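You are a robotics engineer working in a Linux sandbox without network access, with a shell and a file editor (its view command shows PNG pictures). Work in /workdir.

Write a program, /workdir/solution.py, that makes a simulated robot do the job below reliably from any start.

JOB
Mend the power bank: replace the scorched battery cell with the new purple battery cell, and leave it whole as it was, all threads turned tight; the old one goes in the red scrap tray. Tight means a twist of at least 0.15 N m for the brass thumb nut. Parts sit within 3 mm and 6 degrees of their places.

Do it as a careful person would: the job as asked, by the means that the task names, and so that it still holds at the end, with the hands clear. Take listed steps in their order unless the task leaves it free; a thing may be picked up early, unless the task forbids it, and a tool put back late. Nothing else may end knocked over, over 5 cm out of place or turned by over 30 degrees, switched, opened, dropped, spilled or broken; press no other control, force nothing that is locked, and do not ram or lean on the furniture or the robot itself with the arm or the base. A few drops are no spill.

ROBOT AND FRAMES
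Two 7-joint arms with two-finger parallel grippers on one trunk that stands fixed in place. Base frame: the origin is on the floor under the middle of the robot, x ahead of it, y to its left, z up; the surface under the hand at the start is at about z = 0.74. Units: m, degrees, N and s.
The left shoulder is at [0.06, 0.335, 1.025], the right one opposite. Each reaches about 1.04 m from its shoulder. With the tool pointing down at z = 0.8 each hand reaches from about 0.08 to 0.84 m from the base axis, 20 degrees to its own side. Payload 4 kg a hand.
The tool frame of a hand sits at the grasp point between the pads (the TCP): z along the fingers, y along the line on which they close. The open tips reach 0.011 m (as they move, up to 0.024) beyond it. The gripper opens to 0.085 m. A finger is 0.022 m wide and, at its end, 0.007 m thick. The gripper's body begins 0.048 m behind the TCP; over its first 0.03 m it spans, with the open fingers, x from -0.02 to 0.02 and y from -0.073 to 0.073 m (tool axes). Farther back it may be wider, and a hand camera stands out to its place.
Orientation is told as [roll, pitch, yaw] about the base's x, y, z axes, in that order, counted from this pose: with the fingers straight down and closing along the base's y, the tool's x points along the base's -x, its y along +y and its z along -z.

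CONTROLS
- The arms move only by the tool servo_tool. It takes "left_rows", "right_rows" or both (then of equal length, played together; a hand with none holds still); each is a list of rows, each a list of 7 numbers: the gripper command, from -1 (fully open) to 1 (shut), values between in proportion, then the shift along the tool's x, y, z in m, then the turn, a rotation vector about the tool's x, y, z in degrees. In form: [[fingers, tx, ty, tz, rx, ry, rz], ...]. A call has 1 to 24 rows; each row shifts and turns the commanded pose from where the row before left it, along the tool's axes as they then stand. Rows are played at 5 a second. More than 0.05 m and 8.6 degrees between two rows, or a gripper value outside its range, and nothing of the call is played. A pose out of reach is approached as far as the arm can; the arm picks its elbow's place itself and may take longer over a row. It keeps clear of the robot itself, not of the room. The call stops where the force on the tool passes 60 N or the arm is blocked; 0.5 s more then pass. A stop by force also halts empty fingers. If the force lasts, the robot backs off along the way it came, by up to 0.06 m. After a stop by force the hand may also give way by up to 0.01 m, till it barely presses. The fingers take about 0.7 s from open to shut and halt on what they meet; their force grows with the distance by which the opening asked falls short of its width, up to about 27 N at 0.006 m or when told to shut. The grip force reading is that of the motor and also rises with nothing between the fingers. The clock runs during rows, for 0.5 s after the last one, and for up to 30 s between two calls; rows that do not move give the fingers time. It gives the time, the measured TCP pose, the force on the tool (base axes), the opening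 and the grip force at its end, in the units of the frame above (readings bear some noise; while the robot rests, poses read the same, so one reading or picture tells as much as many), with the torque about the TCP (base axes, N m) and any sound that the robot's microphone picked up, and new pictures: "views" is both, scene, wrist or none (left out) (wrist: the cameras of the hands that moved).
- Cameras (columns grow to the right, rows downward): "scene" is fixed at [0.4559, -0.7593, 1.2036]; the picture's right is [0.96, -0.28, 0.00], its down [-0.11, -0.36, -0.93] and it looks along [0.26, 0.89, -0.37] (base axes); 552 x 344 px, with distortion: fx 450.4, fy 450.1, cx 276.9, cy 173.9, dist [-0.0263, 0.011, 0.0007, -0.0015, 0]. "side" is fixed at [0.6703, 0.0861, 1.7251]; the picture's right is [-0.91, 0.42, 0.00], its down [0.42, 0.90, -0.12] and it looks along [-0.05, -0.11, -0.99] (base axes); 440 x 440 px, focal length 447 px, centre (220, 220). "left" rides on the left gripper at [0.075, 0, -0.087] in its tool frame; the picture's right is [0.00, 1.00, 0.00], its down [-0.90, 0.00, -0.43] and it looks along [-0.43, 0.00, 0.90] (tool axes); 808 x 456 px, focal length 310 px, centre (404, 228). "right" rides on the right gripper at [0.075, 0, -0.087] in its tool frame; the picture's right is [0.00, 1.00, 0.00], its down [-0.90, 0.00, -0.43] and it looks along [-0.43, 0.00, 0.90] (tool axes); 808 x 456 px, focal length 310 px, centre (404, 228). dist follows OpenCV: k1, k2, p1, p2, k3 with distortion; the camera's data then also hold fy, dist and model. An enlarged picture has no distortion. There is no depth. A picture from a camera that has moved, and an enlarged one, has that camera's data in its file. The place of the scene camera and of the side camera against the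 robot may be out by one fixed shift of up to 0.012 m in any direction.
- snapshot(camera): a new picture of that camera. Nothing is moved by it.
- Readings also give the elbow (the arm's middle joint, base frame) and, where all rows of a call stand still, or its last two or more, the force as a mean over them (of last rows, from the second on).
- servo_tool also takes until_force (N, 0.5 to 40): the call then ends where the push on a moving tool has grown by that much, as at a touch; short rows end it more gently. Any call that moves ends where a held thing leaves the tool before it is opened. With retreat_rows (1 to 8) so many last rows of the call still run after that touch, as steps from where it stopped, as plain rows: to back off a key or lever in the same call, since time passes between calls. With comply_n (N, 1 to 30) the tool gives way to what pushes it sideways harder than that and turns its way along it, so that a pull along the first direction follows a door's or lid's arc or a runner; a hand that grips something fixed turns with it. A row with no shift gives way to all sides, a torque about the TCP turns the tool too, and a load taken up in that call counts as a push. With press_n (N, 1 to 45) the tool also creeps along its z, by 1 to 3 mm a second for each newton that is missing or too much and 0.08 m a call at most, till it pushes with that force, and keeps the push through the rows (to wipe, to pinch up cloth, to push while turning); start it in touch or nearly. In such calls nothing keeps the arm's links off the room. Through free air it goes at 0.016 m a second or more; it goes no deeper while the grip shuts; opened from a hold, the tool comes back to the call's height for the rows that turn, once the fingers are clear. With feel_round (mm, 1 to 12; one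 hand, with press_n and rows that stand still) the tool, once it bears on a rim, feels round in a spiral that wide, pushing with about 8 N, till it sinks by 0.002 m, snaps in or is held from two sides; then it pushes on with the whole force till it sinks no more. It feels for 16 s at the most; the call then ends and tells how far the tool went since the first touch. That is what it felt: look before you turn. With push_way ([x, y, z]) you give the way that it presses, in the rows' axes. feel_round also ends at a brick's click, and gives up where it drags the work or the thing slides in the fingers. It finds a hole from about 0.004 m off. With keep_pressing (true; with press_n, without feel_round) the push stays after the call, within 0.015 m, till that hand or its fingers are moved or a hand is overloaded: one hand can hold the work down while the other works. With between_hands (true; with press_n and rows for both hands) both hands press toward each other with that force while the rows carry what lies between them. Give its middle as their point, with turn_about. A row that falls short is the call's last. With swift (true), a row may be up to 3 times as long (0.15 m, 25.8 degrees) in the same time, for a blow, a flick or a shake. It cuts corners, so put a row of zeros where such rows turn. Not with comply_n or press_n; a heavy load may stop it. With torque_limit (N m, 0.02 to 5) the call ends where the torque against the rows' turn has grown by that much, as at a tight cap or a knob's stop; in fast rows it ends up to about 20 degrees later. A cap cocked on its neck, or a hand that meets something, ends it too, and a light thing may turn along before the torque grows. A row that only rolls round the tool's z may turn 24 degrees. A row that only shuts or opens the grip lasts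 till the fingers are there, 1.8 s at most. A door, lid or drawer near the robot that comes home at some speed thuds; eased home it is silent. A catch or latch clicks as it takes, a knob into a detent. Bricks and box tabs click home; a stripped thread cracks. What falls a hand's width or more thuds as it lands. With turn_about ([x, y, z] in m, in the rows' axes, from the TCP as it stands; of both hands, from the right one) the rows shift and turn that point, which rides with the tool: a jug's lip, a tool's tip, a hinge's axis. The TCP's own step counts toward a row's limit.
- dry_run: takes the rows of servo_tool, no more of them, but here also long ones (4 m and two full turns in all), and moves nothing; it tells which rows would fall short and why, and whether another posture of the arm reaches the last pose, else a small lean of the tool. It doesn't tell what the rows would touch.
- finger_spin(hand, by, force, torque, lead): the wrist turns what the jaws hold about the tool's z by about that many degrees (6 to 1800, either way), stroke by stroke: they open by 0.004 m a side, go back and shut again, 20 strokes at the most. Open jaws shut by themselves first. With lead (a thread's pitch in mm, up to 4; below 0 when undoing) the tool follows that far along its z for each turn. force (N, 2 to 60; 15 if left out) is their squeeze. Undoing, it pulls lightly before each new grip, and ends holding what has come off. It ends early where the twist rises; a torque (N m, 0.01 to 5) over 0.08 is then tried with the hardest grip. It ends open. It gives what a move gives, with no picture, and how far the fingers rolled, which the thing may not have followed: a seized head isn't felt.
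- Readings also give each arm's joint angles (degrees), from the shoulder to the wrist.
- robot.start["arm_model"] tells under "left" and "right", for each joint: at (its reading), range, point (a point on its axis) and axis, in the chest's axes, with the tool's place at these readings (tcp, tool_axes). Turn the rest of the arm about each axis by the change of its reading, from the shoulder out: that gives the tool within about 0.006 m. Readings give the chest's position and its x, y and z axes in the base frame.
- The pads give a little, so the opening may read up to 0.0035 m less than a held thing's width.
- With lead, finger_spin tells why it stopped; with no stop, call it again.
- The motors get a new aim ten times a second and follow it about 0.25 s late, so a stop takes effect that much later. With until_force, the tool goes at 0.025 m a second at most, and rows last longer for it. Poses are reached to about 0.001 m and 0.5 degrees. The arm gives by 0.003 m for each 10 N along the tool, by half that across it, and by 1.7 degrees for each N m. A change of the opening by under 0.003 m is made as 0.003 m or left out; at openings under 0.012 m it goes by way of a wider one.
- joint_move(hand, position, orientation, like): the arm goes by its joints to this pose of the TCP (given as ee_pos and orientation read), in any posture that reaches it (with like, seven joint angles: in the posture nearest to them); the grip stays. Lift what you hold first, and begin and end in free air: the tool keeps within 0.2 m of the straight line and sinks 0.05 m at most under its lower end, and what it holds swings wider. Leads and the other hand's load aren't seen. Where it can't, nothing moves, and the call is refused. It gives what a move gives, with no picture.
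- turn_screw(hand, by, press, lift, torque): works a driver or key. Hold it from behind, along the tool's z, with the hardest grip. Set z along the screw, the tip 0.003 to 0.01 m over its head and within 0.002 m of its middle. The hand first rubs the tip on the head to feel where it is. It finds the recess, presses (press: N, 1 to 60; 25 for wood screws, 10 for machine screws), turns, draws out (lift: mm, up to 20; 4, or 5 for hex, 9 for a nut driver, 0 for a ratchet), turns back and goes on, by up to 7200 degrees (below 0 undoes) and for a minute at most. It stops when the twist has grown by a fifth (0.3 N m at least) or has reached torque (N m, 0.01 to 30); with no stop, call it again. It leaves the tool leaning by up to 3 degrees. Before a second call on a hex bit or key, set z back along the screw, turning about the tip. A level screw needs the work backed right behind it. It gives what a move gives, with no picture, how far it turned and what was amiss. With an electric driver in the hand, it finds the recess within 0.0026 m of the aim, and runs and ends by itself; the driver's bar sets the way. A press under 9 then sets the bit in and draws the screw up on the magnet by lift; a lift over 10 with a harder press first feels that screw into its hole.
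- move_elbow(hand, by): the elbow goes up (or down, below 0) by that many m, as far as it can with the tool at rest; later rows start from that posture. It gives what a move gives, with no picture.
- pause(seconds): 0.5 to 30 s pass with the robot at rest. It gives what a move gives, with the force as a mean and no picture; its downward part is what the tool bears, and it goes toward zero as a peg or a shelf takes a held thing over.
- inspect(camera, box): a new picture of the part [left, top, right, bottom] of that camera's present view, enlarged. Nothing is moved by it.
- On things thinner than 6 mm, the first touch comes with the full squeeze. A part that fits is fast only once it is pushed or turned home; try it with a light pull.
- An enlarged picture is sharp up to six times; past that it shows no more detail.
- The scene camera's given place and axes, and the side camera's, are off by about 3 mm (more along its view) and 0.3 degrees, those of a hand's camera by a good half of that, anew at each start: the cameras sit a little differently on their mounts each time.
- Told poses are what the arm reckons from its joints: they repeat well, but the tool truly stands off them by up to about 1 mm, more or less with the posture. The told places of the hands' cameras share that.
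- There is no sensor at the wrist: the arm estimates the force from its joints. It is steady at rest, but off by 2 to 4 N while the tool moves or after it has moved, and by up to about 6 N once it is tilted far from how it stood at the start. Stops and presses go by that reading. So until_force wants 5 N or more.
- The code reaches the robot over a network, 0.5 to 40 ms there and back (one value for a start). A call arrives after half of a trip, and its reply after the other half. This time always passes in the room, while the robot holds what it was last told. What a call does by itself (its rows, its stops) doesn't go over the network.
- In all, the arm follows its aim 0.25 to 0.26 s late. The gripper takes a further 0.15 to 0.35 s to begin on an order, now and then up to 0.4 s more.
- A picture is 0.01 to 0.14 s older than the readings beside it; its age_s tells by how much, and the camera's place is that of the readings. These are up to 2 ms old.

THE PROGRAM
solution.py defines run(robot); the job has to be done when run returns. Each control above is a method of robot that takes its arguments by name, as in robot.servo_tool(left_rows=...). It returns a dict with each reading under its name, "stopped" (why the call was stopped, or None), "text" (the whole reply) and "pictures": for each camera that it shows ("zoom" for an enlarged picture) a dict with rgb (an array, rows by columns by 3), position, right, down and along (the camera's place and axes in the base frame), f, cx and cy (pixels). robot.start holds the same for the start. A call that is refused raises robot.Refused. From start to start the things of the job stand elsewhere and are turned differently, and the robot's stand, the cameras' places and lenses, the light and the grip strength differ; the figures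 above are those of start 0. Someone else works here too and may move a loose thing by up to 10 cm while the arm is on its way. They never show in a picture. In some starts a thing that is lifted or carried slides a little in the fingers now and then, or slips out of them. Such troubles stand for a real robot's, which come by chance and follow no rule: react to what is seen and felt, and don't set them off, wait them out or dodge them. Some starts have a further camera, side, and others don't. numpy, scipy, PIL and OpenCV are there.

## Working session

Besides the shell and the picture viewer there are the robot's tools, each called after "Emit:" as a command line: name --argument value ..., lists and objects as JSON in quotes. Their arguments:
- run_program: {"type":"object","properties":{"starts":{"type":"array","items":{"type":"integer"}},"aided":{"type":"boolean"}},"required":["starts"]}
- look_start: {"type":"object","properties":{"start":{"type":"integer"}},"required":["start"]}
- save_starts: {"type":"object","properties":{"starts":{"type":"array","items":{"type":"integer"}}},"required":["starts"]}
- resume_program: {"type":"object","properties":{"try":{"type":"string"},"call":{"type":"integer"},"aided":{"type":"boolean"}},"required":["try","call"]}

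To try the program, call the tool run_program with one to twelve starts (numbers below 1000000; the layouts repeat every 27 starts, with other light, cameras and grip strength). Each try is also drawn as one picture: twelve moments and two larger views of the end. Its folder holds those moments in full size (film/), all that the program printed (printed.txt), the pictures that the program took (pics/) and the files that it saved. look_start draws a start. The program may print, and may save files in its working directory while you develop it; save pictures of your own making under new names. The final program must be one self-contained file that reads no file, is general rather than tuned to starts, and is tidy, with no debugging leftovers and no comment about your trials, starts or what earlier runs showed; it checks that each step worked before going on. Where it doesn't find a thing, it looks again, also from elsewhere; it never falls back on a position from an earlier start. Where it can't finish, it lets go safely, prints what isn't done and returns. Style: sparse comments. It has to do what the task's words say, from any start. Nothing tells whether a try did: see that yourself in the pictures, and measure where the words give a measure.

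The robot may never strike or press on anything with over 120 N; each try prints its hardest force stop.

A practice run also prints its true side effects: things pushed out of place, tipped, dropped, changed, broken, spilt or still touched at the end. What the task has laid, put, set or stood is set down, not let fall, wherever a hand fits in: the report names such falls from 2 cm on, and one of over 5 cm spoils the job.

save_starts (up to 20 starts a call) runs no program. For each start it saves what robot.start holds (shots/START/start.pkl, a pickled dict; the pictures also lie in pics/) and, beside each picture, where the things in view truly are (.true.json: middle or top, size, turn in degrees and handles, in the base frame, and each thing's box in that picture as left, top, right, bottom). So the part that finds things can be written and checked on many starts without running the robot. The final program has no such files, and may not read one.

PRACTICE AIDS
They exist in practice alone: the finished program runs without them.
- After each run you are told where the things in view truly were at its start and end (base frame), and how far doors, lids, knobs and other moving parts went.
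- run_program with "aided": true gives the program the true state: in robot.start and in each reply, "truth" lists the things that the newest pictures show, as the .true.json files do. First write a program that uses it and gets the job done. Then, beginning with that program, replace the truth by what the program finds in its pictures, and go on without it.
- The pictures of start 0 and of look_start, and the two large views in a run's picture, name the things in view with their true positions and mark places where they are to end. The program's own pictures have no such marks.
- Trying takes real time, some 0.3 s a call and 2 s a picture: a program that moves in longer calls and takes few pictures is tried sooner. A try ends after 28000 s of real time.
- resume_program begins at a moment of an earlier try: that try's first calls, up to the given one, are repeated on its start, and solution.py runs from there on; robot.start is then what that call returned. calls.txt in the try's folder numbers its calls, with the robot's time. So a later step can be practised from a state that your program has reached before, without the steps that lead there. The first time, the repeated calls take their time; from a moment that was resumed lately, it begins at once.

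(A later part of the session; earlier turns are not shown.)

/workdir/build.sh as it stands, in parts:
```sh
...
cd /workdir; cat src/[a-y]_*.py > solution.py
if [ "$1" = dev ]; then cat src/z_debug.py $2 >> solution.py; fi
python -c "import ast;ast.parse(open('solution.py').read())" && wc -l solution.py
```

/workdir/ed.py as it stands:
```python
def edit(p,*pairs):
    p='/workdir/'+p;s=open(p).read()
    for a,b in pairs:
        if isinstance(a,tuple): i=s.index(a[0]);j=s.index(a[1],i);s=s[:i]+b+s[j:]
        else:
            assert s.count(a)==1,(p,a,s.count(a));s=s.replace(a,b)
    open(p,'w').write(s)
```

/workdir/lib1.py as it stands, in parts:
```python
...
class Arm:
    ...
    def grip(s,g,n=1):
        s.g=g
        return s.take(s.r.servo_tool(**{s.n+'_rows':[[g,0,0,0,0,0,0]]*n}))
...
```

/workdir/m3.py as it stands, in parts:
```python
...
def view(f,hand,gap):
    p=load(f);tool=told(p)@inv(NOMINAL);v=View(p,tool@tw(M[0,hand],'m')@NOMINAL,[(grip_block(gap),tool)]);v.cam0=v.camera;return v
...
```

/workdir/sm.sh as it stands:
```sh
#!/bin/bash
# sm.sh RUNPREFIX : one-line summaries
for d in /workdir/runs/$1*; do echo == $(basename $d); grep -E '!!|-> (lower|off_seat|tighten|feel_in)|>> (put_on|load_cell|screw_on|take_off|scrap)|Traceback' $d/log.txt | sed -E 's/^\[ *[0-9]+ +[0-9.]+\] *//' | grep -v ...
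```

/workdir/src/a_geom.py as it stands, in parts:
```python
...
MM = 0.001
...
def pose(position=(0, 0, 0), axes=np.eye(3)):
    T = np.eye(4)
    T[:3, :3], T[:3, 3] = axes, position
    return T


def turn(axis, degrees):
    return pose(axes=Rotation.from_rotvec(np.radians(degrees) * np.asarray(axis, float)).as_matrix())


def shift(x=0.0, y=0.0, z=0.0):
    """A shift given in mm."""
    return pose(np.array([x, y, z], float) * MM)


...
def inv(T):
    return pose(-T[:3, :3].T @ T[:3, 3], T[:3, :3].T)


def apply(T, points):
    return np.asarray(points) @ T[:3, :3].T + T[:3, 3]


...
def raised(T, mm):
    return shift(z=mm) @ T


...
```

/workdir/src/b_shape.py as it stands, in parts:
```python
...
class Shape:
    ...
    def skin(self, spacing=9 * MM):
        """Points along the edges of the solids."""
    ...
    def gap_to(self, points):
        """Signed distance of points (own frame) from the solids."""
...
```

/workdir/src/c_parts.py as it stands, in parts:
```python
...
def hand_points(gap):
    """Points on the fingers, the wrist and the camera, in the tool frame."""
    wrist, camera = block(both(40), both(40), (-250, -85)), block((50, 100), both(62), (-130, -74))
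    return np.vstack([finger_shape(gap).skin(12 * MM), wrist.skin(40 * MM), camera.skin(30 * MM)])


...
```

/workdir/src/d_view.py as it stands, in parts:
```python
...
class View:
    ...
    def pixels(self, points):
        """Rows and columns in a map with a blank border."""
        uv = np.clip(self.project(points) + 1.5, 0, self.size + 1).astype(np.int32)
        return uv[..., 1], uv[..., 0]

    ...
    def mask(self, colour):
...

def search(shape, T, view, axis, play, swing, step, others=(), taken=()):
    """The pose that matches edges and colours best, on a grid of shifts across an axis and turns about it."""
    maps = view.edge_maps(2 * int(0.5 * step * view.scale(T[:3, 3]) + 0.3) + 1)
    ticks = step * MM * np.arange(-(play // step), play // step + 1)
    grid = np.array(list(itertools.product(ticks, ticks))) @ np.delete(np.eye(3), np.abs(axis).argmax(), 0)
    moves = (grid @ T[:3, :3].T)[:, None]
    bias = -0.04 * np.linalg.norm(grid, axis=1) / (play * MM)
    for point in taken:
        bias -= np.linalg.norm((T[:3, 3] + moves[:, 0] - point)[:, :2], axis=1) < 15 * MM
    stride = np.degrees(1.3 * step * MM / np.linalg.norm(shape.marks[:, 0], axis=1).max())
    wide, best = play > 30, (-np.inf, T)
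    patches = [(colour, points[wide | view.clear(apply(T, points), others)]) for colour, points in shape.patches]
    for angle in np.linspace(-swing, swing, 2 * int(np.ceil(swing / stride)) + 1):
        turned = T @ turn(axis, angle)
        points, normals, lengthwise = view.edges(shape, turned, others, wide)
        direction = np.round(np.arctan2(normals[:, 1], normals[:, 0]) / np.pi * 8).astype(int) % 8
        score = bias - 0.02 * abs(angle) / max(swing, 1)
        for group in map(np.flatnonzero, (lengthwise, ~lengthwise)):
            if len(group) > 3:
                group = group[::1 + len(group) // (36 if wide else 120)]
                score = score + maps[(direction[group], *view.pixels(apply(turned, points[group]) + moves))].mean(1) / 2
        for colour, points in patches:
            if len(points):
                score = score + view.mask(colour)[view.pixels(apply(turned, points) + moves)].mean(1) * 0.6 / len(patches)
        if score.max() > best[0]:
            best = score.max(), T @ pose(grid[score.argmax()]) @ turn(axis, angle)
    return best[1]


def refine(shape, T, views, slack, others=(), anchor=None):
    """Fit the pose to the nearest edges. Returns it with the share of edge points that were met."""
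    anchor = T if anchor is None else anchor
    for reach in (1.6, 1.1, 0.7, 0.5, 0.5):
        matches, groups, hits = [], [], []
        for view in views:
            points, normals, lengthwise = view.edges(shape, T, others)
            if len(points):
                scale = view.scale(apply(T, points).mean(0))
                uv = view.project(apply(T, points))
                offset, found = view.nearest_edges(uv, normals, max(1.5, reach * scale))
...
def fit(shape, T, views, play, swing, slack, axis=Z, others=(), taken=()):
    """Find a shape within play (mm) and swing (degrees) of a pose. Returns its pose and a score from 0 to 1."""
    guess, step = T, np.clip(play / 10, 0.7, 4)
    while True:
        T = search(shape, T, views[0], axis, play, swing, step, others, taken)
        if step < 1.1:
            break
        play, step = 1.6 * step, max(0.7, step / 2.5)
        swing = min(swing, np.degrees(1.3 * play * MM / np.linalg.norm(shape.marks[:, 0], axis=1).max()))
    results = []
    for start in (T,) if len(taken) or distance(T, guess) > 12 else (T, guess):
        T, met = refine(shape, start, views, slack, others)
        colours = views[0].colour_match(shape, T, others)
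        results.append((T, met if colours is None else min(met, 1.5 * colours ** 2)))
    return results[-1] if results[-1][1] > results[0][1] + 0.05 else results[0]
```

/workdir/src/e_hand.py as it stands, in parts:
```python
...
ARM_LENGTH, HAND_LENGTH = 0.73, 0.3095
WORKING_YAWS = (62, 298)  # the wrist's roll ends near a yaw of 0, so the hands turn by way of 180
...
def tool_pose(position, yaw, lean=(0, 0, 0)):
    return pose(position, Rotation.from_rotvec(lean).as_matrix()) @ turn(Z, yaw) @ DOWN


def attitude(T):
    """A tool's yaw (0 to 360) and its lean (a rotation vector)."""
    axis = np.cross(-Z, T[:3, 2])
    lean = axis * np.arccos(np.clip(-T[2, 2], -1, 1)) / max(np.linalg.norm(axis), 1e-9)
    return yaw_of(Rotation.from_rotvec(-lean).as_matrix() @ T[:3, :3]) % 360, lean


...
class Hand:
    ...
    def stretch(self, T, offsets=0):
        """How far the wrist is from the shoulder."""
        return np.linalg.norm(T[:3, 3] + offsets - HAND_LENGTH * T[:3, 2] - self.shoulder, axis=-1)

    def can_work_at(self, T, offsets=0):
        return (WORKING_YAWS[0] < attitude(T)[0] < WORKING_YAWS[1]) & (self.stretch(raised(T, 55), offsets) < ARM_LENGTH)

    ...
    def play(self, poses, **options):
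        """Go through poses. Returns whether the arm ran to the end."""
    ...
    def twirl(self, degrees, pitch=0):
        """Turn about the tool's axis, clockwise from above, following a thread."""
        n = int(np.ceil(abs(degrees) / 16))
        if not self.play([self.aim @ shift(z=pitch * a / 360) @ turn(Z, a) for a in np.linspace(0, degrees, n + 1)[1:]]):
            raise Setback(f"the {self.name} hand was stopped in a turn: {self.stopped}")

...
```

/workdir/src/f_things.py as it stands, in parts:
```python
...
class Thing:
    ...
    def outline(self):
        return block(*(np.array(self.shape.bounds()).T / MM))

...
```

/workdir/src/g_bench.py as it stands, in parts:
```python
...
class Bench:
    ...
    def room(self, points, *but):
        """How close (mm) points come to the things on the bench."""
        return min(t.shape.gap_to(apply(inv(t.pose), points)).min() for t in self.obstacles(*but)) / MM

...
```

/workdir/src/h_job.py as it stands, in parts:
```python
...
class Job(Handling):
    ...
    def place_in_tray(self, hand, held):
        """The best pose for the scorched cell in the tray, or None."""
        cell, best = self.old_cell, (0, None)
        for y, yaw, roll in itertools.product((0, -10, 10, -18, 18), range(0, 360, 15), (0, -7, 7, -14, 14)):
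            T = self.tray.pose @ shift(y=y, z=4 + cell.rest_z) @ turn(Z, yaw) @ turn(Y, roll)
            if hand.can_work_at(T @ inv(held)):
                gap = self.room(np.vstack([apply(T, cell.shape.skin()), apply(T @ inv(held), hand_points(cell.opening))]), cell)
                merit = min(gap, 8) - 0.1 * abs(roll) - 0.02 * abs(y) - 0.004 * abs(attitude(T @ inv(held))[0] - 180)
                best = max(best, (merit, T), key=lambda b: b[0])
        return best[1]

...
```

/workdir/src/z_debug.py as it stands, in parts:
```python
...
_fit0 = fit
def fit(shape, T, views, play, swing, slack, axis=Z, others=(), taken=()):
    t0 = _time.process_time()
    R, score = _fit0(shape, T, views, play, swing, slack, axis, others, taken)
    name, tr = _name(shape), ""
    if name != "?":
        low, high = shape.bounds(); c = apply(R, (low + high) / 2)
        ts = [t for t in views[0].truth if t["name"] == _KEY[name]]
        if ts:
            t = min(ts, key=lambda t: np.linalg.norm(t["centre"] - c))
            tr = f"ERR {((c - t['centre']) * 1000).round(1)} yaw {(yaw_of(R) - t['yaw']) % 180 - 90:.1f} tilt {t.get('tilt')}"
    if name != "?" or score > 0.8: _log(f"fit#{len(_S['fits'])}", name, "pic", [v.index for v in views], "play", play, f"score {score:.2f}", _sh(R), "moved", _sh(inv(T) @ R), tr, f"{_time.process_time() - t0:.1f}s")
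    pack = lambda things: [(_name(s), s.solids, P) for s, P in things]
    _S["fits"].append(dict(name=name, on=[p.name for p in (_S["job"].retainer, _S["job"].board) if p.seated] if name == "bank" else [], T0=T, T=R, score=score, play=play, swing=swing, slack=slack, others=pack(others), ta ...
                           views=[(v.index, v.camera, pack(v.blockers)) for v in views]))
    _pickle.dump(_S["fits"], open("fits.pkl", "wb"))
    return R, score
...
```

```bash
cd /workdir && python - <<'EOF'
from ed import edit
edit('src/d_view.py',
 ('def search(shape, T, view, axis, play, swing, step, others=(), taken=()):\n    """The pose that matches edges and colours best, on a grid of shifts across an axis and turns about it."""',
  'def search(shape, T, view, play, swing, step, others=(), taken=()):\n    """The pose that matches edges and colours best, on a grid of shifts across the shape\'s z and turns about it."""'),
 ('np.array(list(itertools.product(ticks, ticks))) @ np.delete(np.eye(3), np.abs(axis).argmax(), 0)','np.array(list(itertools.product(ticks, ticks, [0])))'),
 ('turned = T @ turn(axis, angle)','turned = T @ turn(Z, angle)'),
 ('@ turn(axis, angle)\n    return best','@ turn(Z, angle)\n    return best'),
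 ('slack, axis=Z, others','slack, others'),
 ('views[0], axis, play','views[0], play'),
 ('def refine(shape, T, views, slack, others=(), anchor=None):','def refine(shape, T, views, slack, others=()):'),
 ('anchor = T if anchor is None else anchor','anchor = T'),
 ('''                score = score + maps[(direction[group], *view.pixels(apply(turned, points[group]) + moves))].mean(1) / 2''',
  '''                rows, columns = view.pixels(apply(turned, points[group]) + moves)
                score = score + maps[direction[group], rows, columns].mean(1) / 2'''),
 ('''                score = score + view.mask(colour)[view.pixels(apply(turned, points) + moves)].mean(1) * 0.6 / len(patches)''',
  '''                matched = view.mask(colour)[view.pixels(apply(turned, points) + moves)]
                score = score + matched.mean(1) * 0.6 / len(patches)'''),
)
edit('src/z_debug.py',('slack, axis=Z, others','slack, others'),('slack, axis, others, taken','slack, others, taken'))
EOF
grep -n "anchor=" src/*.py *.py | grep -v "^solution\|^old\|^dev" | head -3; awk 'length>120 {print FILENAME":"FNR": "$0}' src/[a-y]_*.py; sed -n 1,200p fake.py
```

```text
src/b_shape.py:15:         columns = np.broadcast_arrays(points * MM, tangents, face, face if other_face is None else other_face, size * MM)
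src/e_hand.py:70:         return (WORKING_YAWS[0] < attitude(T)[0] < WORKING_YAWS[1]) & (self.stretch(raised(T, 55), offsets) < ARM_LENGTH)
src/e_hand.py:83:         return [tool_pose(start[:3, 3] + s * (end - start)[:3, 3], yaw0 + s * (yaw1 - yaw0), lean0 + s * (lean1 - lean0))
src/e_hand.py:161:         if not self.play([self.aim @ shift(z=pitch * a / 360) @ turn(Z, a) for a in np.linspace(0, degrees, n + 1)[1:]]):
src/g_bench.py:221:                 spots = spots[grip.hand.can_work_at(self.mat.pose @ T @ grip.tool, spots @ self.mat.pose[:3, :2].T * MM)]
src/h_job.py:158:         """Fetch a part and lower it till it rests that high (mm) over its seat. Returns the hand and its pose at the seat."""
src/h_job.py:336:         if part.seated or self.bank.outline().gap_to(apply(inv(self.bank.pose) @ part.pose, part.shape.skin())).min() < 0.012:
src/h_job.py:414:                 gap = self.room(np.vstack([apply(T, cell.shape.skin()), apply(T @ inv(held), hand_points(cell.opening))]), cell)
import sys,time,os
exec(open('/workdir/dev.py').read())
def layout(k):
    seen={}
    for f in glob.glob(f'/workdir/shots/{k}/pics/*.true.json'):
        for t in json.load(open(f))['things']:
            if 'centre' in t: seen[t['name']]=t
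    b=seen['power bank cover']['centre'];P={}
    P['bank']=level(b[0],b[1],MAT_Z);P['mat']=level(b[0]+.01,b[1],MAT_Z);P['cradle']=level(b[0]+.07,b[1]-.2,MAT_Z)
    t=seen.get('red scrap tray',dict(centre=[b[0]+.082,b[1]+.19],yaw=-90));P['tray']=level(*t['centre'][:2],MAT_Z,t['yaw']+90)
    t=seen['purple battery cell'];P['new cell']=level(*t['centre'],t['yaw']+90)
    return P
class Fake:
    class Refused(Exception): pass
    def __init__(s,k):
        s.start=pickle.load(open(f'/workdir/shots/{k}/start.pkl','rb'));s.r=dict(s.start);s.t=0;s.T={};s.width=0;s.maxs=0
        for n in('left','right'):
            s.T[n]=pose(s.r[n+'_ee_pos'],Rotation.from_euler('xyz',s.r[n+'_orientation'],degrees=True).as_matrix())@DOWN
        s.yaw={}
    def rep(s,**k):
        for n,T in s.T.items():
            s.r[n+'_ee_pos']=list(T[:3,3]);s.r[n+'_orientation']=list(Rotation.from_matrix((T@DOWN)[:3,:3]).as_euler('xyz',degrees=True))
            if n in s.yaw: s.r[n+'_joint angles']=[0]*6+[(s.yaw[n]-200)*.8 if n=='right' else (160-s.yaw[n])*.8]
        return {**s.r,'text':'','stopped':None,'time':s.t,**k}
    def joint_move(s,hand,position,orientation,like):
        s.T[hand]=tool_pose(position,orientation[2]);s.yaw[hand]=orientation[2];s.t+=14;return s.rep()
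    def servo_tool(s,left_rows=None,right_rows=None,**k):
        n,rows=('left',left_rows) if left_rows else ('right',right_rows);assert 1<=len(rows)<=24
        for r in rows:
            assert np.linalg.norm(r[1:4])<=.05 and (np.linalg.norm(r[4:])<=8.6 or (np.linalg.norm(r[4:6])<1e-6 and abs(r[6])<24)) and -1<=r[0]<=1,r
            s.T[n]=s.T[n]@twist(np.r_[r[1:4],np.radians(r[4:])]);s.yaw[n]+=wrap(attitude(s.T[n])[0]-s.yaw[n])
            assert abs(s.yaw[n]-(200 if n=='right' else 160))<165,s.yaw
            h=getattr(job,n);st=h.stretch(s.T[n]);s.maxs=max(s.maxs,st)
            if st>.735: print('   OUT OF REACH',n,sh(s.T[n]),round(st,3))
        g=(1-rows[-1][0])/2*85;s.r[n+'_finger_gap']=(max(g,(h.load and h.grip.width) or s.widths.get(n,0)) if g==0 else g)*MM
        s.r[n+'_wrist_torque']=[0,0,.4 if len(rows)==1 else 0];s.t+=.2*len(rows)+.6;return s.rep()
    def finger_spin(s,hand,by,**k):
        s.t+=50
        if by>0: s.r[hand+'_finger_gap']=.036;return s.rep(stopped='the twist rose to the torque asked for')
        return s.rep()
class V:
    def colour_match(s,*a): return 1
    def share(s,c,p): return 0 if c=='red' else float(np.linalg.norm(p.mean(0)[:2]-job.bank.pose[:2,3]-(0,SL*MM))>.03)
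def look(s,*a): global npic;npic+=1;return V()
Hand.look=look;Hand.calibrate=lambda s:True
def lower(s,target,force=0): s.feel(target);return 0
Hand.lower=lower
def fit(shape,T,views,play,*a,**k):
    if play>100:
        for t in [job.mat,job.bank,job.tray,job.cradle,job.new_cell]:
            if t.shape.rods is shape.rods: return P[t.name],1
        if shape is job.cover.shape: return P['bank']@job.cover.seat,1
    return T,1
cg=Job.choose_grip
def choose(s,part,grips):
    t=time.time();r=cg(s,part,grips)
    if r[1]:
        robot.widths[r[1].hand.name]=r[1].width
        if V1 or r[0]<4 or part is s.new_cell: print('   grip',part.name,round(r[0],1),r[1].hand.name,'cost',round(r[1].cost,1),'yaw/lean',round(attitude(part.pose@r[1].tool)[0]),np.degrees(attitude(part.pose@r[1].tool)[1]),r[1].opening,f'{time.time()-t:.1f}s')
    else: print('   no grip',part.name)
    return r
Job.choose_grip=choose
def plan_view(job,extra):
    im=np.full((640,420,3),235,np.uint8)
    def px(p): q=apply(inv(job.mat.pose),p);return np.c_[q[:,0]*1000+150,320-q[:,1]*1000].astype(np.int32)
    def poly(s,T,c,fill=True):
        h=cv2.convexHull(px(apply(T,s.skin(1))));cv2.fillConvexPoly(im,h,c) if fill else cv2.polylines(im,[h],True,c)
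    poly(job.mat.outline(),job.mat.pose,(120,160,220))
    for t,c in((job.bank,(40,40,40)),(job.tray,(200,40,40)),(job.cradle,(240,170,190)),(job.new_cell,(140,60,200))): poly(t.outline(),t.pose,c)
    for p,(T,z) in job.spots.items(): poly(p.outline(),T,dict(cover=(150,150,150),retainer=(255,255,240),board=(30,130,60),nut=(230,200,0))[p.name]);poly(*z,(0,0,0),False)
    cv2.putText(im,extra,(5,20),0,.7,(0,0,0),2);return im
pl=Job.plan_places
def plan(s):
    t=time.time();pl(s);ims.append(plan_view(s,str(k)));print(f'   plan {time.time()-t:.1f}s',len(s.spots))
Job.plan_places=plan
ims=[];V1=len(sys.argv)==2
for k in map(int,sys.argv[1:]) if len(sys.argv)>1 else range(27):
    SL=(0,71,-71)[k%3] if 'END' in os.environ else 0;P=layout(k);robot=Fake(k);robot.widths={};job=Job(robot);npic=0;print('layout',k)
    for name,step in job.steps():
        try: step()
        except (Setback,Failed) as e: print('   FAIL',name,e);break
    job.stand_back();print(f'   time {robot.t:.0f} pics {npic} max stretch {robot.maxs:.3f}')
save(ims,cols=min(7,len(ims)),w=280)
```

```bash
cd /workdir && python - <<'EOF'
from ed import edit
edit('src/b_shape.py',
 ('''        columns = np.broadcast_arrays(points * MM, tangents, face, face if other_face is None else other_face, size * MM)
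''','''        other_face = face if other_face is None else other_face
        columns = np.broadcast_arrays(points * MM, tangents, face, other_face, size * MM)
'''))
edit('src/e_hand.py',
 ('''        return (WORKING_YAWS[0] < attitude(T)[0] < WORKING_YAWS[1]) & (self.stretch(raised(T, 55), offsets) < ARM_LENGTH)
''','''        within_reach = self.stretch(raised(T, 55), offsets) < ARM_LENGTH
        return within_reach & (WORKING_YAWS[0] < attitude(T)[0] < WORKING_YAWS[1])
'''),
 ('''        return [tool_pose(start[:3, 3] + s * (end - start)[:3, 3], yaw0 + s * (yaw1 - yaw0), lean0 + s * (lean1 - lean0))
''','''        return [tool_pose((start + s * (end - start))[:3, 3], yaw0 + s * (yaw1 - yaw0), lean0 + s * (lean1 - lean0))
'''),
 ('''        n = int(np.ceil(abs(degrees) / 16))
        if not self.play([self.aim @ shift(z=pitch * a / 360) @ turn(Z, a) for a in np.linspace(0, degrees, n + 1)[1:]]):
''','''        angles = np.linspace(0, degrees, int(np.ceil(abs(degrees) / 16)) + 1)[1:]
        if not self.play([self.aim @ shift(z=pitch * a / 360) @ turn(Z, a) for a in angles]):
'''))
edit('src/g_bench.py',
 ('''                spots = spots[grip.hand.can_work_at(self.mat.pose @ T @ grip.tool, spots @ self.mat.pose[:3, :2].T * MM)]
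''','''                offsets = spots @ self.mat.pose[:3, :2].T * MM
                spots = spots[grip.hand.can_work_at(self.mat.pose @ T @ grip.tool, offsets)]
'''))
edit('src/h_job.py',
 ('''        """Fetch a part and lower it till it rests that high (mm) over its seat. Returns the hand and its pose at the seat."""
''','''        """Fetch a part and lower it till it rests that high (mm) over its seat.

        Returns the hand, and its pose for the seat.
        """
'''),
 ('''        if part.seated or self.bank.outline().gap_to(apply(inv(self.bank.pose) @ part.pose, part.shape.skin())).min() < 0.012:
''','''        skin = apply(inv(self.bank.pose) @ part.pose, part.shape.skin())
        if part.seated or self.bank.outline().gap_to(skin).min() < 12 * MM:
'''),
 ('''                gap = self.room(np.vstack([apply(T, cell.shape.skin()), apply(T @ inv(held), hand_points(cell.opening))]), cell)
                merit = min(gap, 8) - 0.1 * abs(roll) - 0.02 * abs(y) - 0.004 * abs(attitude(T @ inv(held))[0] - 180)
''','''                points = np.vstack([apply(T, cell.shape.skin()), apply(tool, hand_points(cell.opening))])
                gap = self.room(points, cell)
                merit = min(gap, 8) - 0.1 * abs(roll) - 0.02 * abs(y) - 0.004 * abs(attitude(tool)[0] - 180)
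'''),
 ('''            if hand.can_work_at(T @ inv(held)):
''','''            tool = T @ inv(held)
            if hand.can_work_at(tool):
'''))
edit('fake.py',('[0,0,.4 if','[0,0,.5 if'))
EOF
./build.sh dev; cat dev.py | head -20; time python fake.py 0 10 11 12 14 16 17 18 20 24 25 26 2>&1 | cut -c1-150 | grep -E "layout|FAIL|OUT|time|Error|no grip"
```

```text
1769 solution.py
import glob,json,pickle,sys
from PIL import Image
for f in sorted(glob.glob('/workdir/src/[a-y]_*.py')): exec(compile(open(f).read(),f,'exec'))
np.set_printoptions(precision=3,suppress=True,linewidth=200)
def load(f):
    d=json.load(open(f[:-4]+'.json'));d['rgb']=np.array(Image.open(f).convert('RGB'));return d
def told(p):
    A=np.array([p['right'],p['down'],p['along']]).T
    return pose(p['position'],Rotation.from_matrix(A).as_matrix())
def draw(view,items,k=1):
    im=cv2.resize(view.rgb,None,fx=k,fy=k,interpolation=cv2.INTER_CUBIC)
    for shape,T in items:
        p,n,_=view.edges(shape,T)
        if not len(p): continue
        uv=view.project(apply(T,p))
        off,found=view.nearest_edges(uv,n,max(1.5,0.3*view.scale(apply(T,p).mean(0))))
        for u,f in zip(uv,found): cv2.circle(im,tuple(int(x) for x in np.round(((u+.5)*k-.5)*16)),16,(0,255,0) if f else (255,0,255),-1,cv2.LINE_AA,4)
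    return im
def save(ims,f='/tmp/m.png',cols=2,w=None):
    if w: ims=[cv2.resize(i,(w,int(i.shape[0]*w/i.shape[1])),interpolation=cv2.INTER_AREA) for i in ims]
layout 0
   time 843 pics 80 max stretch 0.728
layout 10
   time 823 pics 78 max stretch 0.717
layout 11
   time 824 pics 77 max stretch 0.725
layout 12
   time 825 pics 78 max stretch 0.716
layout 14
   time 828 pics 78 max stretch 0.658
layout 16
   time 829 pics 78 max stretch 0.730
layout 17
   time 826 pics 78 max stretch 0.722
layout 18
   time 828 pics 78 max stretch 0.653
layout 20
   time 824 pics 78 max stretch 0.645
layout 24
   time 828 pics 78 max stretch 0.730
layout 25
   time 825 pics 78 max stretch 0.704
layout 26
   time 827 pics 78 max stretch 0.658
real	3m5.008s
user	3m1.229s
sys	0m1.366s
```

Emit:
run_program --starts '[108,118,119,120,122,124,125,126,128,132,133,134]' --aided false

```text
start 108: the program ran to its end; ended at 1056 s after 561 calls; force stops 0; side effects: none; picture: runs/028_start108/film.png
truly, at the start (base frame, m): power bank cover middle [0.655, -0.04, 0.766], turned -90.0 degrees; purple battery cell middle [0.851, -0.23, 0.749], turned -125.0 degrees; brass thumb nut middle [0.655, 0.081, 0.79], turned -90.0 degrees; brass thumb nut middle [0.655, -0.161, 0.79], turned -90.0 degrees; red scrap tray inside top [0.737, 0.15, 0.749], turned -90.0 degrees; red scrap tray middle [0.737, 0.15, 0.758], turned -90.0 degrees; cell cradle middle [0.725, -0.24, 0.75], turned -90.0 degrees; power bank middle [0.655, -0.04, 0.77], turned -90.0 degrees; blue work mat middle [0.665, -0.04, 0.742], turned -90.0 degrees
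truly, at the end (base frame, m): power bank cover middle [0.654, -0.039, 0.766], turned -90.0 degrees; purple battery cell middle [0.654, -0.04, 0.758], turned -90.0 degrees; brass thumb nut middle [0.654, 0.081, 0.79], turned 106.0 degrees; brass thumb nut middle [0.654, -0.161, 0.79], turned -147.0 degrees; scorched battery cell middle [0.739, 0.149, 0.758], turned -90.0 degrees; red scrap tray inside top [0.737, 0.15, 0.749], turned -90.0 degrees; cell cradle middle [0.725, -0.24, 0.75], turned -90.0 degrees
Setback: the new cell is not where it was
Done: the new cell is in, the bank is shut tight and the scorched cell lies in the tray.

start 118: the program ran to its end; ended at 662 s after 293 calls; force stops 0; side effects: none; picture: runs/028_start118/film.png
truly, at the start (base frame, m): power bank cover middle [0.655, -0.09, 0.766], turned -90.0 degrees; purple battery cell middle [0.761, -0.186, 0.754], turned 46.0 degrees; brass thumb nut middle [0.655, 0.031, 0.79], turned -90.0 degrees; brass thumb nut middle [0.655, -0.211, 0.79], turned -90.0 degrees; red scrap tray inside top [0.739, 0.064, 0.749], turned -78.0 degrees; cell cradle middle [0.725, -0.29, 0.75], turned -90.0 degrees; red scrap tray middle [0.739, 0.064, 0.758], turned -78.0 degrees; power bank middle [0.655, -0.09, 0.77], turned -90.0 degrees; blue work mat middle [0.665, -0.09, 0.742], turned -90.0 degrees
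truly, at the end (base frame, m): cell retainer middle [0.625, -0.218, 0.75], turned -86.0 degrees; charge board middle [0.721, -0.082, 0.748], turned -90.0 degrees; power bank cover middle [0.582, -0.01, 0.762], turned -90.0 degrees; purple battery cell middle [0.654, -0.019, 0.758], turned -89.0 degrees; purple battery cell middle [0.655, -0.09, 0.758], turned -90.0 degrees; purple battery cell middle [0.655, -0.161, 0.758], turned -89.0 degrees; brass thumb nut middle [0.653, 0.101, 0.751], turned -86.0 degrees; brass thumb nut middle [0.654, -0.282, 0.751], turned -124.0 degrees; scorched battery cell middle [0.739, 0.062, 0.758], turned -78.0 degrees; red scrap tray inside top [0.739, 0.064, 0.749], turned -78.0 degrees; cell cradle middle [0.725, -0.29, 0.75], turned -90.0 degrees; power bank middle [0.655, -0.09, 0.77], turned -89.0 degrees
Setback: the retainer slipped from the fingers
Setback: the retainer is not where it was
Setback: the retainer is not where it was
Setback: the retainer is not where it was
Setback: the retainer is not where it was
Setback: the retainer is not where it was
Setback: the retainer is not where it was
Stopped: too many setbacks. Not done: put the retainer back; put the board back; put the cover back; screw a nut on tight; screw a nut on tight

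start 119: the program ran to its end; ended at 1007 s after 537 calls; force stops 0; side effects: none; picture: runs/028_start119/film.png
truly, at the start (base frame, m): power bank cover middle [0.655, 0.06, 0.766], turned -90.0 degrees; purple battery cell middle [0.776, -0.154, 0.754], turned -109.0 degrees; brass thumb nut middle [0.655, 0.181, 0.79], turned -90.0 degrees; brass thumb nut middle [0.655, -0.061, 0.79], turned -90.0 degrees; red scrap tray inside top [0.759, 0.105, 0.749], turned 62.0 degrees; cell cradle middle [0.725, -0.14, 0.75], turned -90.0 degrees; power bank middle [0.655, 0.06, 0.77], turned -90.0 degrees; blue work mat middle [0.665, 0.06, 0.742], turned -90.0 degrees; red scrap tray middle [0.759, 0.105, 0.758], turned 62.0 degrees
truly, at the end (base frame, m): power bank cover middle [0.655, 0.061, 0.766], turned -91.0 degrees; purple battery cell middle [0.655, 0.061, 0.758], turned -91.0 degrees; brass thumb nut middle [0.657, 0.182, 0.79], turned 132.0 degrees; brass thumb nut middle [0.653, -0.06, 0.79], turned -140.0 degrees; scorched battery cell middle [0.761, 0.104, 0.758], turned -118.0 degrees; red scrap tray inside top [0.759, 0.105, 0.749], turned 62.0 degrees
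Done: the new cell is in, the bank is shut tight and the scorched cell lies in the tray.

start 120: the program ran to its end; ended at 1057 s after 541 calls; force stops 0; side effects: none; picture: runs/028_start120/film.png
truly, at the start (base frame, m): power bank cover middle [0.655, 0.11, 0.766], turned -90.0 degrees; purple battery cell middle [0.664, -0.147, 0.754], turned -56.0 degrees; brass thumb nut middle [0.655, 0.231, 0.79], turned -90.0 degrees; brass thumb nut middle [0.655, -0.011, 0.79], turned -90.0 degrees; red scrap tray inside top [0.772, 0.148, 0.749], turned 59.0 degrees; cell cradle middle [0.725, -0.09, 0.75], turned -90.0 degrees; power bank middle [0.655, 0.11, 0.77], turned -90.0 degrees; blue work mat middle [0.665, 0.11, 0.742], turned -90.0 degrees
truly, at the end (base frame, m): power bank cover middle [0.646, 0.109, 0.766], turned -91.0 degrees; purple battery cell middle [0.645, 0.109, 0.758], turned -92.0 degrees; brass thumb nut middle [0.648, 0.23, 0.79], turned 130.0 degrees; brass thumb nut middle [0.643, -0.012, 0.79], turned -108.0 degrees; scorched battery cell middle [0.774, 0.148, 0.758], turned -122.0 degrees; red scrap tray inside top [0.772, 0.148, 0.749], turned 59.0 degrees; power bank middle [0.645, 0.109, 0.77], turned -91.0 degrees; blue work mat middle [0.665, 0.11, 0.742], turned -90.0 degrees
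Setback: the cover does not sit right
Done: the new cell is in, the bank is shut tight and the scorched cell lies in the tray.

start 122: the program ran to its end; ended at 988 s after 541 calls; force stops 0; side effects: none; picture: runs/028_start122/film.png
truly, at the start (base frame, m): power bank cover middle [0.555, -0.04, 0.766], turned -90.0 degrees; purple battery cell middle [0.686, -0.259, 0.754], turned 60.0 degrees; brass thumb nut middle [0.555, 0.081, 0.79], turned -90.0 degrees; brass thumb nut middle [0.555, -0.161, 0.79], turned -90.0 degrees; red scrap tray inside top [0.549, 0.173, 0.749], turned -156.0 degrees; red scrap tray middle [0.549, 0.173, 0.758], turned -156.0 degrees; power bank middle [0.555, -0.04, 0.77], turned -90.0 degrees; blue work mat middle [0.565, -0.04, 0.742], turned -90.0 degrees; cell cradle middle [0.625, -0.24, 0.75], turned -90.0 degrees; power bank leaflet middle [0.879, -0.022, 0.873], turned -103.0 degrees
truly, at the end (base frame, m): power bank cover middle [0.554, -0.038, 0.766], turned -90.0 degrees; purple battery cell middle [0.554, -0.039, 0.758], turned -90.0 degrees; brass thumb nut middle [0.554, 0.082, 0.79], turned 133.0 degrees; brass thumb nut middle [0.554, -0.16, 0.79], turned 42.0 degrees; scorched battery cell middle [0.547, 0.174, 0.758], turned 174.0 degrees; red scrap tray inside top [0.549, 0.173, 0.749], turned -156.0 degrees; cell cradle middle [0.625, -0.24, 0.75], turned -90.0 degrees; red scrap tray middle [0.549, 0.173, 0.758], turned -156.0 degrees; power bank middle [0.554, -0.039, 0.77], turned -90.0 degrees; blue work mat middle [0.565, -0.04, 0.742], turned -90.0 degrees
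Done: the new cell is in, the bank is shut tight and the scorched cell lies in the tray.

start 124: the program ran to its end; ended at 1017 s after 553 calls; force stops 0; side effects: none; picture: runs/028_start124/film.png
truly, at the start (base frame, m): power bank cover middle [0.605, -0.09, 0.766], turned -90.0 degrees; purple battery cell middle [0.738, -0.186, 0.754], turned 154.0 degrees; brass thumb nut middle [0.605, 0.031, 0.79], turned -90.0 degrees; brass thumb nut middle [0.605, -0.211, 0.79], turned -90.0 degrees; red scrap tray inside top [0.627, 0.121, 0.749], turned 17.0 degrees; red scrap tray middle [0.627, 0.121, 0.758], turned 17.0 degrees; cell cradle middle [0.675, -0.29, 0.75], turned -90.0 degrees; power bank middle [0.605, -0.09, 0.77], turned -90.0 degrees; blue work mat middle [0.615, -0.09, 0.742], turned -90.0 degrees
truly, at the end (base frame, m): power bank cover middle [0.604, -0.089, 0.766], turned -90.0 degrees; purple battery cell middle [0.605, -0.088, 0.758], turned -90.0 degrees; brass thumb nut middle [0.605, 0.033, 0.79], turned 125.0 degrees; brass thumb nut middle [0.605, -0.209, 0.79], turned -152.0 degrees; scorched battery cell middle [0.625, 0.123, 0.758], turned 166.0 degrees; red scrap tray inside top [0.627, 0.121, 0.749], turned 17.0 degrees; cell cradle middle [0.675, -0.29, 0.75], turned -90.0 degrees; red scrap tray middle [0.627, 0.121, 0.758], turned 17.0 degrees; power bank middle [0.605, -0.088, 0.77], turned -90.0 degrees; blue work mat middle [0.615, -0.09, 0.742], turned -90.0 degrees
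Done: the new cell is in, the bank is shut tight and the scorched cell lies in the tray.

start 125: the program ran to its end; ended at 1046 s after 569 calls; force stops 0; side effects: none; picture: runs/028_start125/film.png
truly, at the start (base frame, m): power bank cover middle [0.605, -0.09, 0.766], turned -90.0 degrees; purple battery cell middle [0.732, -0.278, 0.754], turned 26.0 degrees; brass thumb nut middle [0.605, 0.031, 0.79], turned -90.0 degrees; brass thumb nut middle [0.605, -0.211, 0.79], turned -90.0 degrees; red scrap tray inside top [0.708, -0.05, 0.749], turned 61.0 degrees; power bank middle [0.605, -0.09, 0.77], turned -90.0 degrees; cell cradle middle [0.675, -0.29, 0.75], turned -90.0 degrees; blue work mat middle [0.615, -0.09, 0.742], turned -90.0 degrees; red scrap tray middle [0.708, -0.05, 0.758], turned 61.0 degrees
truly, at the end (base frame, m): power bank cover middle [0.603, -0.09, 0.766], turned -90.0 degrees; purple battery cell middle [0.604, -0.09, 0.758], turned -89.0 degrees; brass thumb nut middle [0.603, 0.031, 0.79], turned 125.0 degrees; brass thumb nut middle [0.605, -0.211, 0.79], turned -152.0 degrees; scorched battery cell middle [0.709, -0.051, 0.758], turned -119.0 degrees; red scrap tray inside top [0.708, -0.05, 0.749], turned 61.0 degrees; cell cradle middle [0.675, -0.29, 0.75], turned -90.0 degrees; power bank middle [0.604, -0.09, 0.77], turned -89.0 degrees; blue work mat middle [0.615, -0.09, 0.742], turned -90.0 degrees
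Setback: the nut does not sit well in the fingers
Done: the new cell is in, the bank is shut tight and the scorched cell lies in the tray.

start 126: the program ran to its end; ended at 1094 s after 602 calls; force stops 1, the hardest at 60 N; side effects: none; picture: runs/028_start126/film.png
truly, at the start (base frame, m): power bank cover middle [0.555, 0.06, 0.766], turned -90.0 degrees; purple battery cell middle [0.625, -0.067, 0.754], turned 33.0 degrees; brass thumb nut middle [0.555, 0.181, 0.79], turned -90.0 degrees; brass thumb nut middle [0.555, -0.061, 0.79], turned -90.0 degrees; red scrap tray inside top [0.637, 0.25, 0.749], turned -90.0 degrees; power bank middle [0.555, 0.06, 0.77], turned -90.0 degrees; cell cradle middle [0.625, -0.14, 0.75], turned -90.0 degrees; blue work mat middle [0.565, 0.06, 0.742], turned -90.0 degrees; red scrap tray middle [0.637, 0.25, 0.758], turned -90.0 degrees
truly, at the end (base frame, m): power bank cover middle [0.554, 0.061, 0.766], turned -90.0 degrees; purple battery cell middle [0.554, 0.06, 0.758], turned -90.0 degrees; brass thumb nut middle [0.554, 0.181, 0.79], turned -40.0 degrees; brass thumb nut middle [0.553, -0.061, 0.79], turned -149.0 degrees; scorched battery cell middle [0.639, 0.25, 0.758], turned -120.0 degrees; red scrap tray inside top [0.637, 0.25, 0.749], turned -90.0 degrees; red scrap tray middle [0.637, 0.25, 0.758], turned -90.0 degrees; cell cradle middle [0.625, -0.14, 0.75], turned -90.0 degrees; power bank middle [0.554, 0.06, 0.77], turned -90.0 degrees; blue work mat middle [0.565, 0.06, 0.742], turned -90.0 degrees
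Setback: something is in the way of the board
Setback: the left arm was stopped: stopped in row 9 (right hand): the force on the tool passed its limit at 60 N (the readings are from after the stop); the commanded pose is now the measured one
Done: the new cell is in, the bank is shut tight and the scorched cell lies in the tray.

start 128: the program ran to its end; ended at 978 s after 554 calls; force stops 0; side effects: none; picture: runs/028_start128/film.png
truly, at the start (base frame, m): power bank cover middle [0.555, 0.11, 0.766], turned -90.0 degrees; purple battery cell middle [0.676, -0.101, 0.754], turned 127.0 degrees; brass thumb nut middle [0.555, 0.231, 0.79], turned -90.0 degrees; brass thumb nut middle [0.555, -0.011, 0.79], turned -90.0 degrees; red scrap tray inside top [0.57, 0.312, 0.749], turned 2.0 degrees; red scrap tray middle [0.57, 0.312, 0.758], turned 2.0 degrees; cell cradle middle [0.625, -0.09, 0.75], turned -90.0 degrees; power bank middle [0.555, 0.11, 0.77], turned -90.0 degrees; blue work mat middle [0.565, 0.11, 0.742], turned -90.0 degrees
truly, at the end (base frame, m): power bank cover middle [0.555, 0.111, 0.766], turned -90.0 degrees; purple battery cell middle [0.556, 0.112, 0.758], turned -90.0 degrees; brass thumb nut middle [0.556, 0.233, 0.79], turned -39.0 degrees; brass thumb nut middle [0.556, -0.009, 0.79], turned 37.0 degrees; scorched battery cell middle [0.567, 0.313, 0.758], turned -177.0 degrees; red scrap tray inside top [0.57, 0.312, 0.749], turned 2.0 degrees; red scrap tray middle [0.57, 0.312, 0.758], turned 2.0 degrees; power bank middle [0.556, 0.112, 0.77], turned -90.0 degrees; blue work mat middle [0.565, 0.11, 0.742], turned -90.0 degrees; cell cradle middle [0.625, -0.09, 0.75], turned -90.0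 degrees
Done: the new cell is in, the bank is shut tight and the scorched cell lies in the tray.

start 132: the program ran to its end; ended at 1062 s after 546 calls; force stops 0; side effects: none; picture: runs/028_start132/film.png
truly, at the start (base frame, m): power bank cover middle [0.705, -0.04, 0.766], turned -90.0 degrees; purple battery cell middle [0.693, -0.207, 0.754], turned 161.0 degrees; brass thumb nut middle [0.705, 0.081, 0.79], turned -90.0 degrees; brass thumb nut middle [0.705, -0.161, 0.79], turned -90.0 degrees; red scrap tray inside top [0.711, 0.179, 0.749], turned 52.0 degrees; power bank middle [0.705, -0.04, 0.77], turned -90.0 degrees; red scrap tray middle [0.711, 0.179, 0.758], turned 52.0 degrees; blue work mat middle [0.715, -0.04, 0.742], turned -90.0 degrees; cell cradle middle [0.775, -0.24, 0.75], turned -90.0 degrees
truly, at the end (base frame, m): power bank cover middle [0.702, -0.037, 0.766], turned -92.0 degrees; purple battery cell middle [0.702, -0.037, 0.758], turned -92.0 degrees; brass thumb nut middle [0.707, 0.084, 0.79], turned -2.0 degrees; brass thumb nut middle [0.698, -0.158, 0.79], turned -156.0 degrees; scorched battery cell middle [0.711, 0.175, 0.758], turned -128.0 degrees; red scrap tray inside top [0.711, 0.179, 0.749], turned 52.0 degrees; red scrap tray middle [0.711, 0.179, 0.758], turned 52.0 degrees; cell cradle middle [0.775, -0.24, 0.75], turned -90.0 degrees
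Done: the new cell is in, the bank is shut tight and the scorched cell lies in the tray.

start 133: the program ran to its end; ended at 1050 s after 559 calls; force stops 0; side effects: none; picture: runs/028_start133/film.png
truly, at the start (base frame, m): power bank cover middle [0.605, -0.09, 0.766], turned -90.0 degrees; purple battery cell middle [0.725, -0.237, 0.754], turned -70.0 degrees; brass thumb nut middle [0.605, 0.031, 0.79], turned -90.0 degrees; brass thumb nut middle [0.605, -0.211, 0.79], turned -90.0 degrees; red scrap tray inside top [0.687, 0.1, 0.749], turned -90.0 degrees; cell cradle middle [0.675, -0.29, 0.75], turned -90.0 degrees; power bank middle [0.605, -0.09, 0.77], turned -90.0 degrees; blue work mat middle [0.615, -0.09, 0.742], turned -90.0 degrees; red scrap tray middle [0.687, 0.1, 0.758], turned -90.0 degrees; power bank leaflet middle [0.934, -0.221, 0.873], turned -73.0 degrees
truly, at the end (base frame, m): power bank cover middle [0.607, -0.091, 0.766], turned -90.0 degrees; purple battery cell middle [0.607, -0.09, 0.758], turned -91.0 degrees; brass thumb nut middle [0.608, 0.031, 0.79], turned 114.0 degrees; brass thumb nut middle [0.606, -0.211, 0.79], turned -165.0 degrees; scorched battery cell middle [0.687, 0.101, 0.758], turned 90.0 degrees; red scrap tray inside top [0.688, 0.1, 0.749], turned -90.0 degrees; cell cradle middle [0.675, -0.29, 0.75], turned -90.0 degrees; power bank middle [0.607, -0.09, 0.77], turned -91.0 degrees; blue work mat middle [0.615, -0.09, 0.742], turned -90.0 degrees
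Setback: the cover slipped from the fingers
Done: the new cell is in, the bank is shut tight and the scorched cell lies in the tray.

start 134: the program ran to its end; ended at 2361 s after 1246 calls; force stops 0; side effects: none; picture: runs/028_start134/film.png
truly, at the start (base frame, m): power bank cover middle [0.555, -0.04, 0.766], turned -90.0 degrees; purple battery cell middle [0.705, -0.258, 0.752], turned 24.0 degrees; brass thumb nut middle [0.555, 0.081, 0.79], turned -90.0 degrees; brass thumb nut middle [0.555, -0.161, 0.79], turned -90.0 degrees; red scrap tray inside top [0.637, 0.15, 0.749], turned -90.0 degrees; cell cradle middle [0.625, -0.24, 0.75], turned -90.0 degrees; power bank middle [0.555, -0.04, 0.77], turned -90.0 degrees; red scrap tray middle [0.637, 0.15, 0.758], turned -90.0 degrees; blue work mat middle [0.565, -0.04, 0.742], turned -90.0 degrees
truly, at the end (base frame, m): power bank cover middle [0.553, -0.04, 0.766], turned -89.0 degrees; purple battery cell middle [0.553, -0.041, 0.758], turned -90.0 degrees; brass thumb nut middle [0.552, 0.08, 0.79], turned 124.0 degrees; brass thumb nut middle [0.555, -0.162, 0.79], turned 46.0 degrees; scorched battery cell middle [0.638, 0.151, 0.758], turned 120.0 degrees; red scrap tray inside top [0.638, 0.15, 0.749], turned -90.0 degrees; cell cradle middle [0.625, -0.24, 0.75], turned -90.0 degrees; red scrap tray middle [0.638, 0.15, 0.758], turned -90.0 degrees; power bank middle [0.553, -0.041, 0.77], turned -89.0 degrees; blue work mat middle [0.566, -0.04, 0.742], turned -90.0 degrees
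Setback: the nut does not sit right
Setback: the left hand does not reach its place
Setback: the nut slipped from the fingers
Setback: the nut does not sit right
Done: the new cell is in, the bank is shut tight and the scorched cell lies in the tray.
```

```bash
cd /workdir; ./sm.sh 028 | cut -c1-900
```

```text
== 028_start108
L-2.88;L-2.58;-cover;L-0.02;-board;L0.83;-retainer;L0.39;scrap_cell;L0.73;L0.18;load_cell;!! load_cell the new cell is not where it was;load_cell;L1.14;L-5.73;L0.57;L-0.97;off0.76;+retainer;L-0.33;off0.61;+board;L0.46;off0.81;+cover;L0.68;off1.24;screw_on nut;L0.06;tighten 1.0;off1.12;screw_on nut;L-0.62;tighten 1.0;off1.01;
== 028_start118
L-3.38;L-2.98;-cover;L-0.62;-board;L0.33;-retainer;!! -the retainer slipped from the fingers;-retainer;scrap_cell;L0.33;L3.8;load_cell;L-5.88;L-0.38;L-0.57;off1.21;+retainer;!! +the retainer is not where it was;+retainer;!! +the retainer is not where it was;+retainer;!! +the retainer is not where it was;+retainer;!! +the retainer is not where it was;+retainer;!! +the retainer is not where it was;+retainer;!! +the retainer is not where it was;
== 028_start119
L-4.18;L-2.88;-cover;L-0.32;-board;L0.83;-retainer;L0.59;scrap_cell;L-0.47;L0.47;load_cell;L-5.91;L0.19;L-1.66;off0.92;+retainer;L0.12;off0.39;+board;L0.14;off0.92;+cover;L0.14;off1.71;screw_on nut;L0.43;tighten 1.0;off1.69;screw_on nut;L0.07;tighten 1.0;off0.73;
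== 028_start120
L-2.88;L-3.68;-cover;L-0.12;-board;L0.33;-retainer;L-0.11;scrap_cell;L0.93;L0.67;load_cell;L-5.81;L0.19;L0.2;off1.38;+retainer;L0.93;off2.11;+board;L0.31;off0.99;+cover;L31.2;feel_in -0.6;offinf;!! +the cover does not sit right;+cover;screw_on nut;L0.59;tighten 1.0;off0.82;screw_on nut;L-0.49;tighten 1.0;off1.07;
== 028_start122
L-2.88;L-2.78;-cover;L-0.12;-board;L1.03;-retainer;L0.09;scrap_cell;L0.63;L0.63;load_cell;L-6.24;L-0.14;L0.79;off0.42;+retainer;L-0.18;off0.16;+board;L-0.37;off0.67;+cover;L0.03;off1.97;screw_on nut;L0.32;tighten 1.0;off1.17;screw_on nut;L0.51;tighten 1.0;off1.55;
== 028_start124
L-2.88;L-3.08;-cover;L-0.32;-board;L0.73;-retainer;L0.19;scrap_cell;L0.73;L0.93;load_cell;L-6.19;L0.01;L0.39;off0.69;+retainer;L0.4;off0.99;+board;L1.31;off1.27;+cover;L0.64;off1.08;screw_on nut;L-0.3;tighten 1.0;off0.84;screw_on nut;L0.96;tighten 1.0;off1.08;
== 028_start125
L-3.18;L-3.18;-cover;L-0.02;-board;L1.23;-retainer;L1.39;scrap_cell;L0.63;L-0.63;load_cell;L-6.44;L-0.14;L0.39;off0.42;+retainer;L-0.25;off0.52;+board;L-0.31;off1.11;+cover;L0.07;off0.42;screw_on nut;L0.82;tighten 1.0;off0.32;screw_on nut;!! screw_on the nut does not sit well in the fingers;L-0.08;screw_on nut;L0.01;tighten 1.0;off0.89;
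== 028_start126
L-2.78;L-2.98;-cover;L0.38;-board;L19.03;!! -something is in the way of the board;L0.93;-board;-retainer;L0.19;scrap_cell;L1.23;!! scrap_cell the left arm was stopped: stopped in row 9 (right hand): the force on the tool passed its limit at 60 N (the readings are from after the stop); the commanded pose is now the measured one;scrap_cell;L1.03;L-3.02;load_cell;L0.28;L-5.57;L-0.37;L-0.11;off1.62;+retainer;L-0.07;off0.65;+board;L-0.35;off0.98;+cover;L-0.11;off1.89;screw_on nut;L-0.27;tighten 1.0;off1.07;screw_on nut;L0.32;tighten 1.0;off1.53;
== 028_start128
L-2.88;L-3.08;-cover;L-0.32;-board;L0.83;-retainer;L0.29;scrap_cell;L0.83;L-0.17;load_cell;L-5.44;L-0.34;L0.3;off1.45;+retainer;L-0.28;off1.17;+board;L-0.08;off1.47;+cover;L0.21;off2.59;screw_on nut;L-0.55;tighten 1.0;off2.34;screw_on nut;L1.03;tighten 1.0;off2.22;
== 028_start132
L-3.68;L-2.38;-cover;L0.48;-board;L0.43;-retainer;L0.49;scrap_cell;L0.43;L0.08;load_cell;L-6.61;L-1.21;L-1.43;off1.53;+retainer;L-0.57;off1.08;+board;L0.32;off1.14;+cover;L31.91;feel_in 0.31;off3.11;screw_on nut;L0.81;tighten 1.0;off1.07;screw_on nut;L0.78;tighten 1.0;off1.54;
== 028_start133
L-2.48;L-3.38;-cover;L-0.22;-board;L1.53;-retainer;L0.79;scrap_cell;L0.93;L3.98;load_cell;L-5.4;L0.2;L0.75;off0.45;+retainer;L-0.64;off1.72;+board;L0.21;off1.0;+cover;!! +the cover slipped from the fingers;+cover;L31.46;feel_in 19.66;L32.1;feel_in -0.9;off1.97;screw_on nut;L0.38;tighten 1.0;off1.04;screw_on nut;L0.37;tighten 1.0;off1.13;
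== 028_start134
L-3.08;L-3.08;-cover;L-1.52;-board;L1.03;-retainer;L0.09;scrap_cell;L0.83;L-0.87;load_cell;L1.15;L-5.43;L0.07;L-0.52;off0.87;+retainer;L15.16;L14.52;L0.87;off1.2;+board;L-0.26;off1.08;+cover;L0.3;off2.63;screw_on nut;L0.92;tighten 1.0;off1.37;screw_on nut;L0.45;tighten 0.0;!! screw_on the nut does not sit right;screw_on nut;!! unscrew the left hand does not reach its place;!! screw_on the left hand does not reach its place;screw_on nut;L4.52;!! screw_on the nut slipped from the fingers;screw_on nut;L0.03;tighten 0.0;!! screw_on the nut does not sit right;screw_on nut;L4.12;L-1.38;tighten 1.0;off0.91;
```

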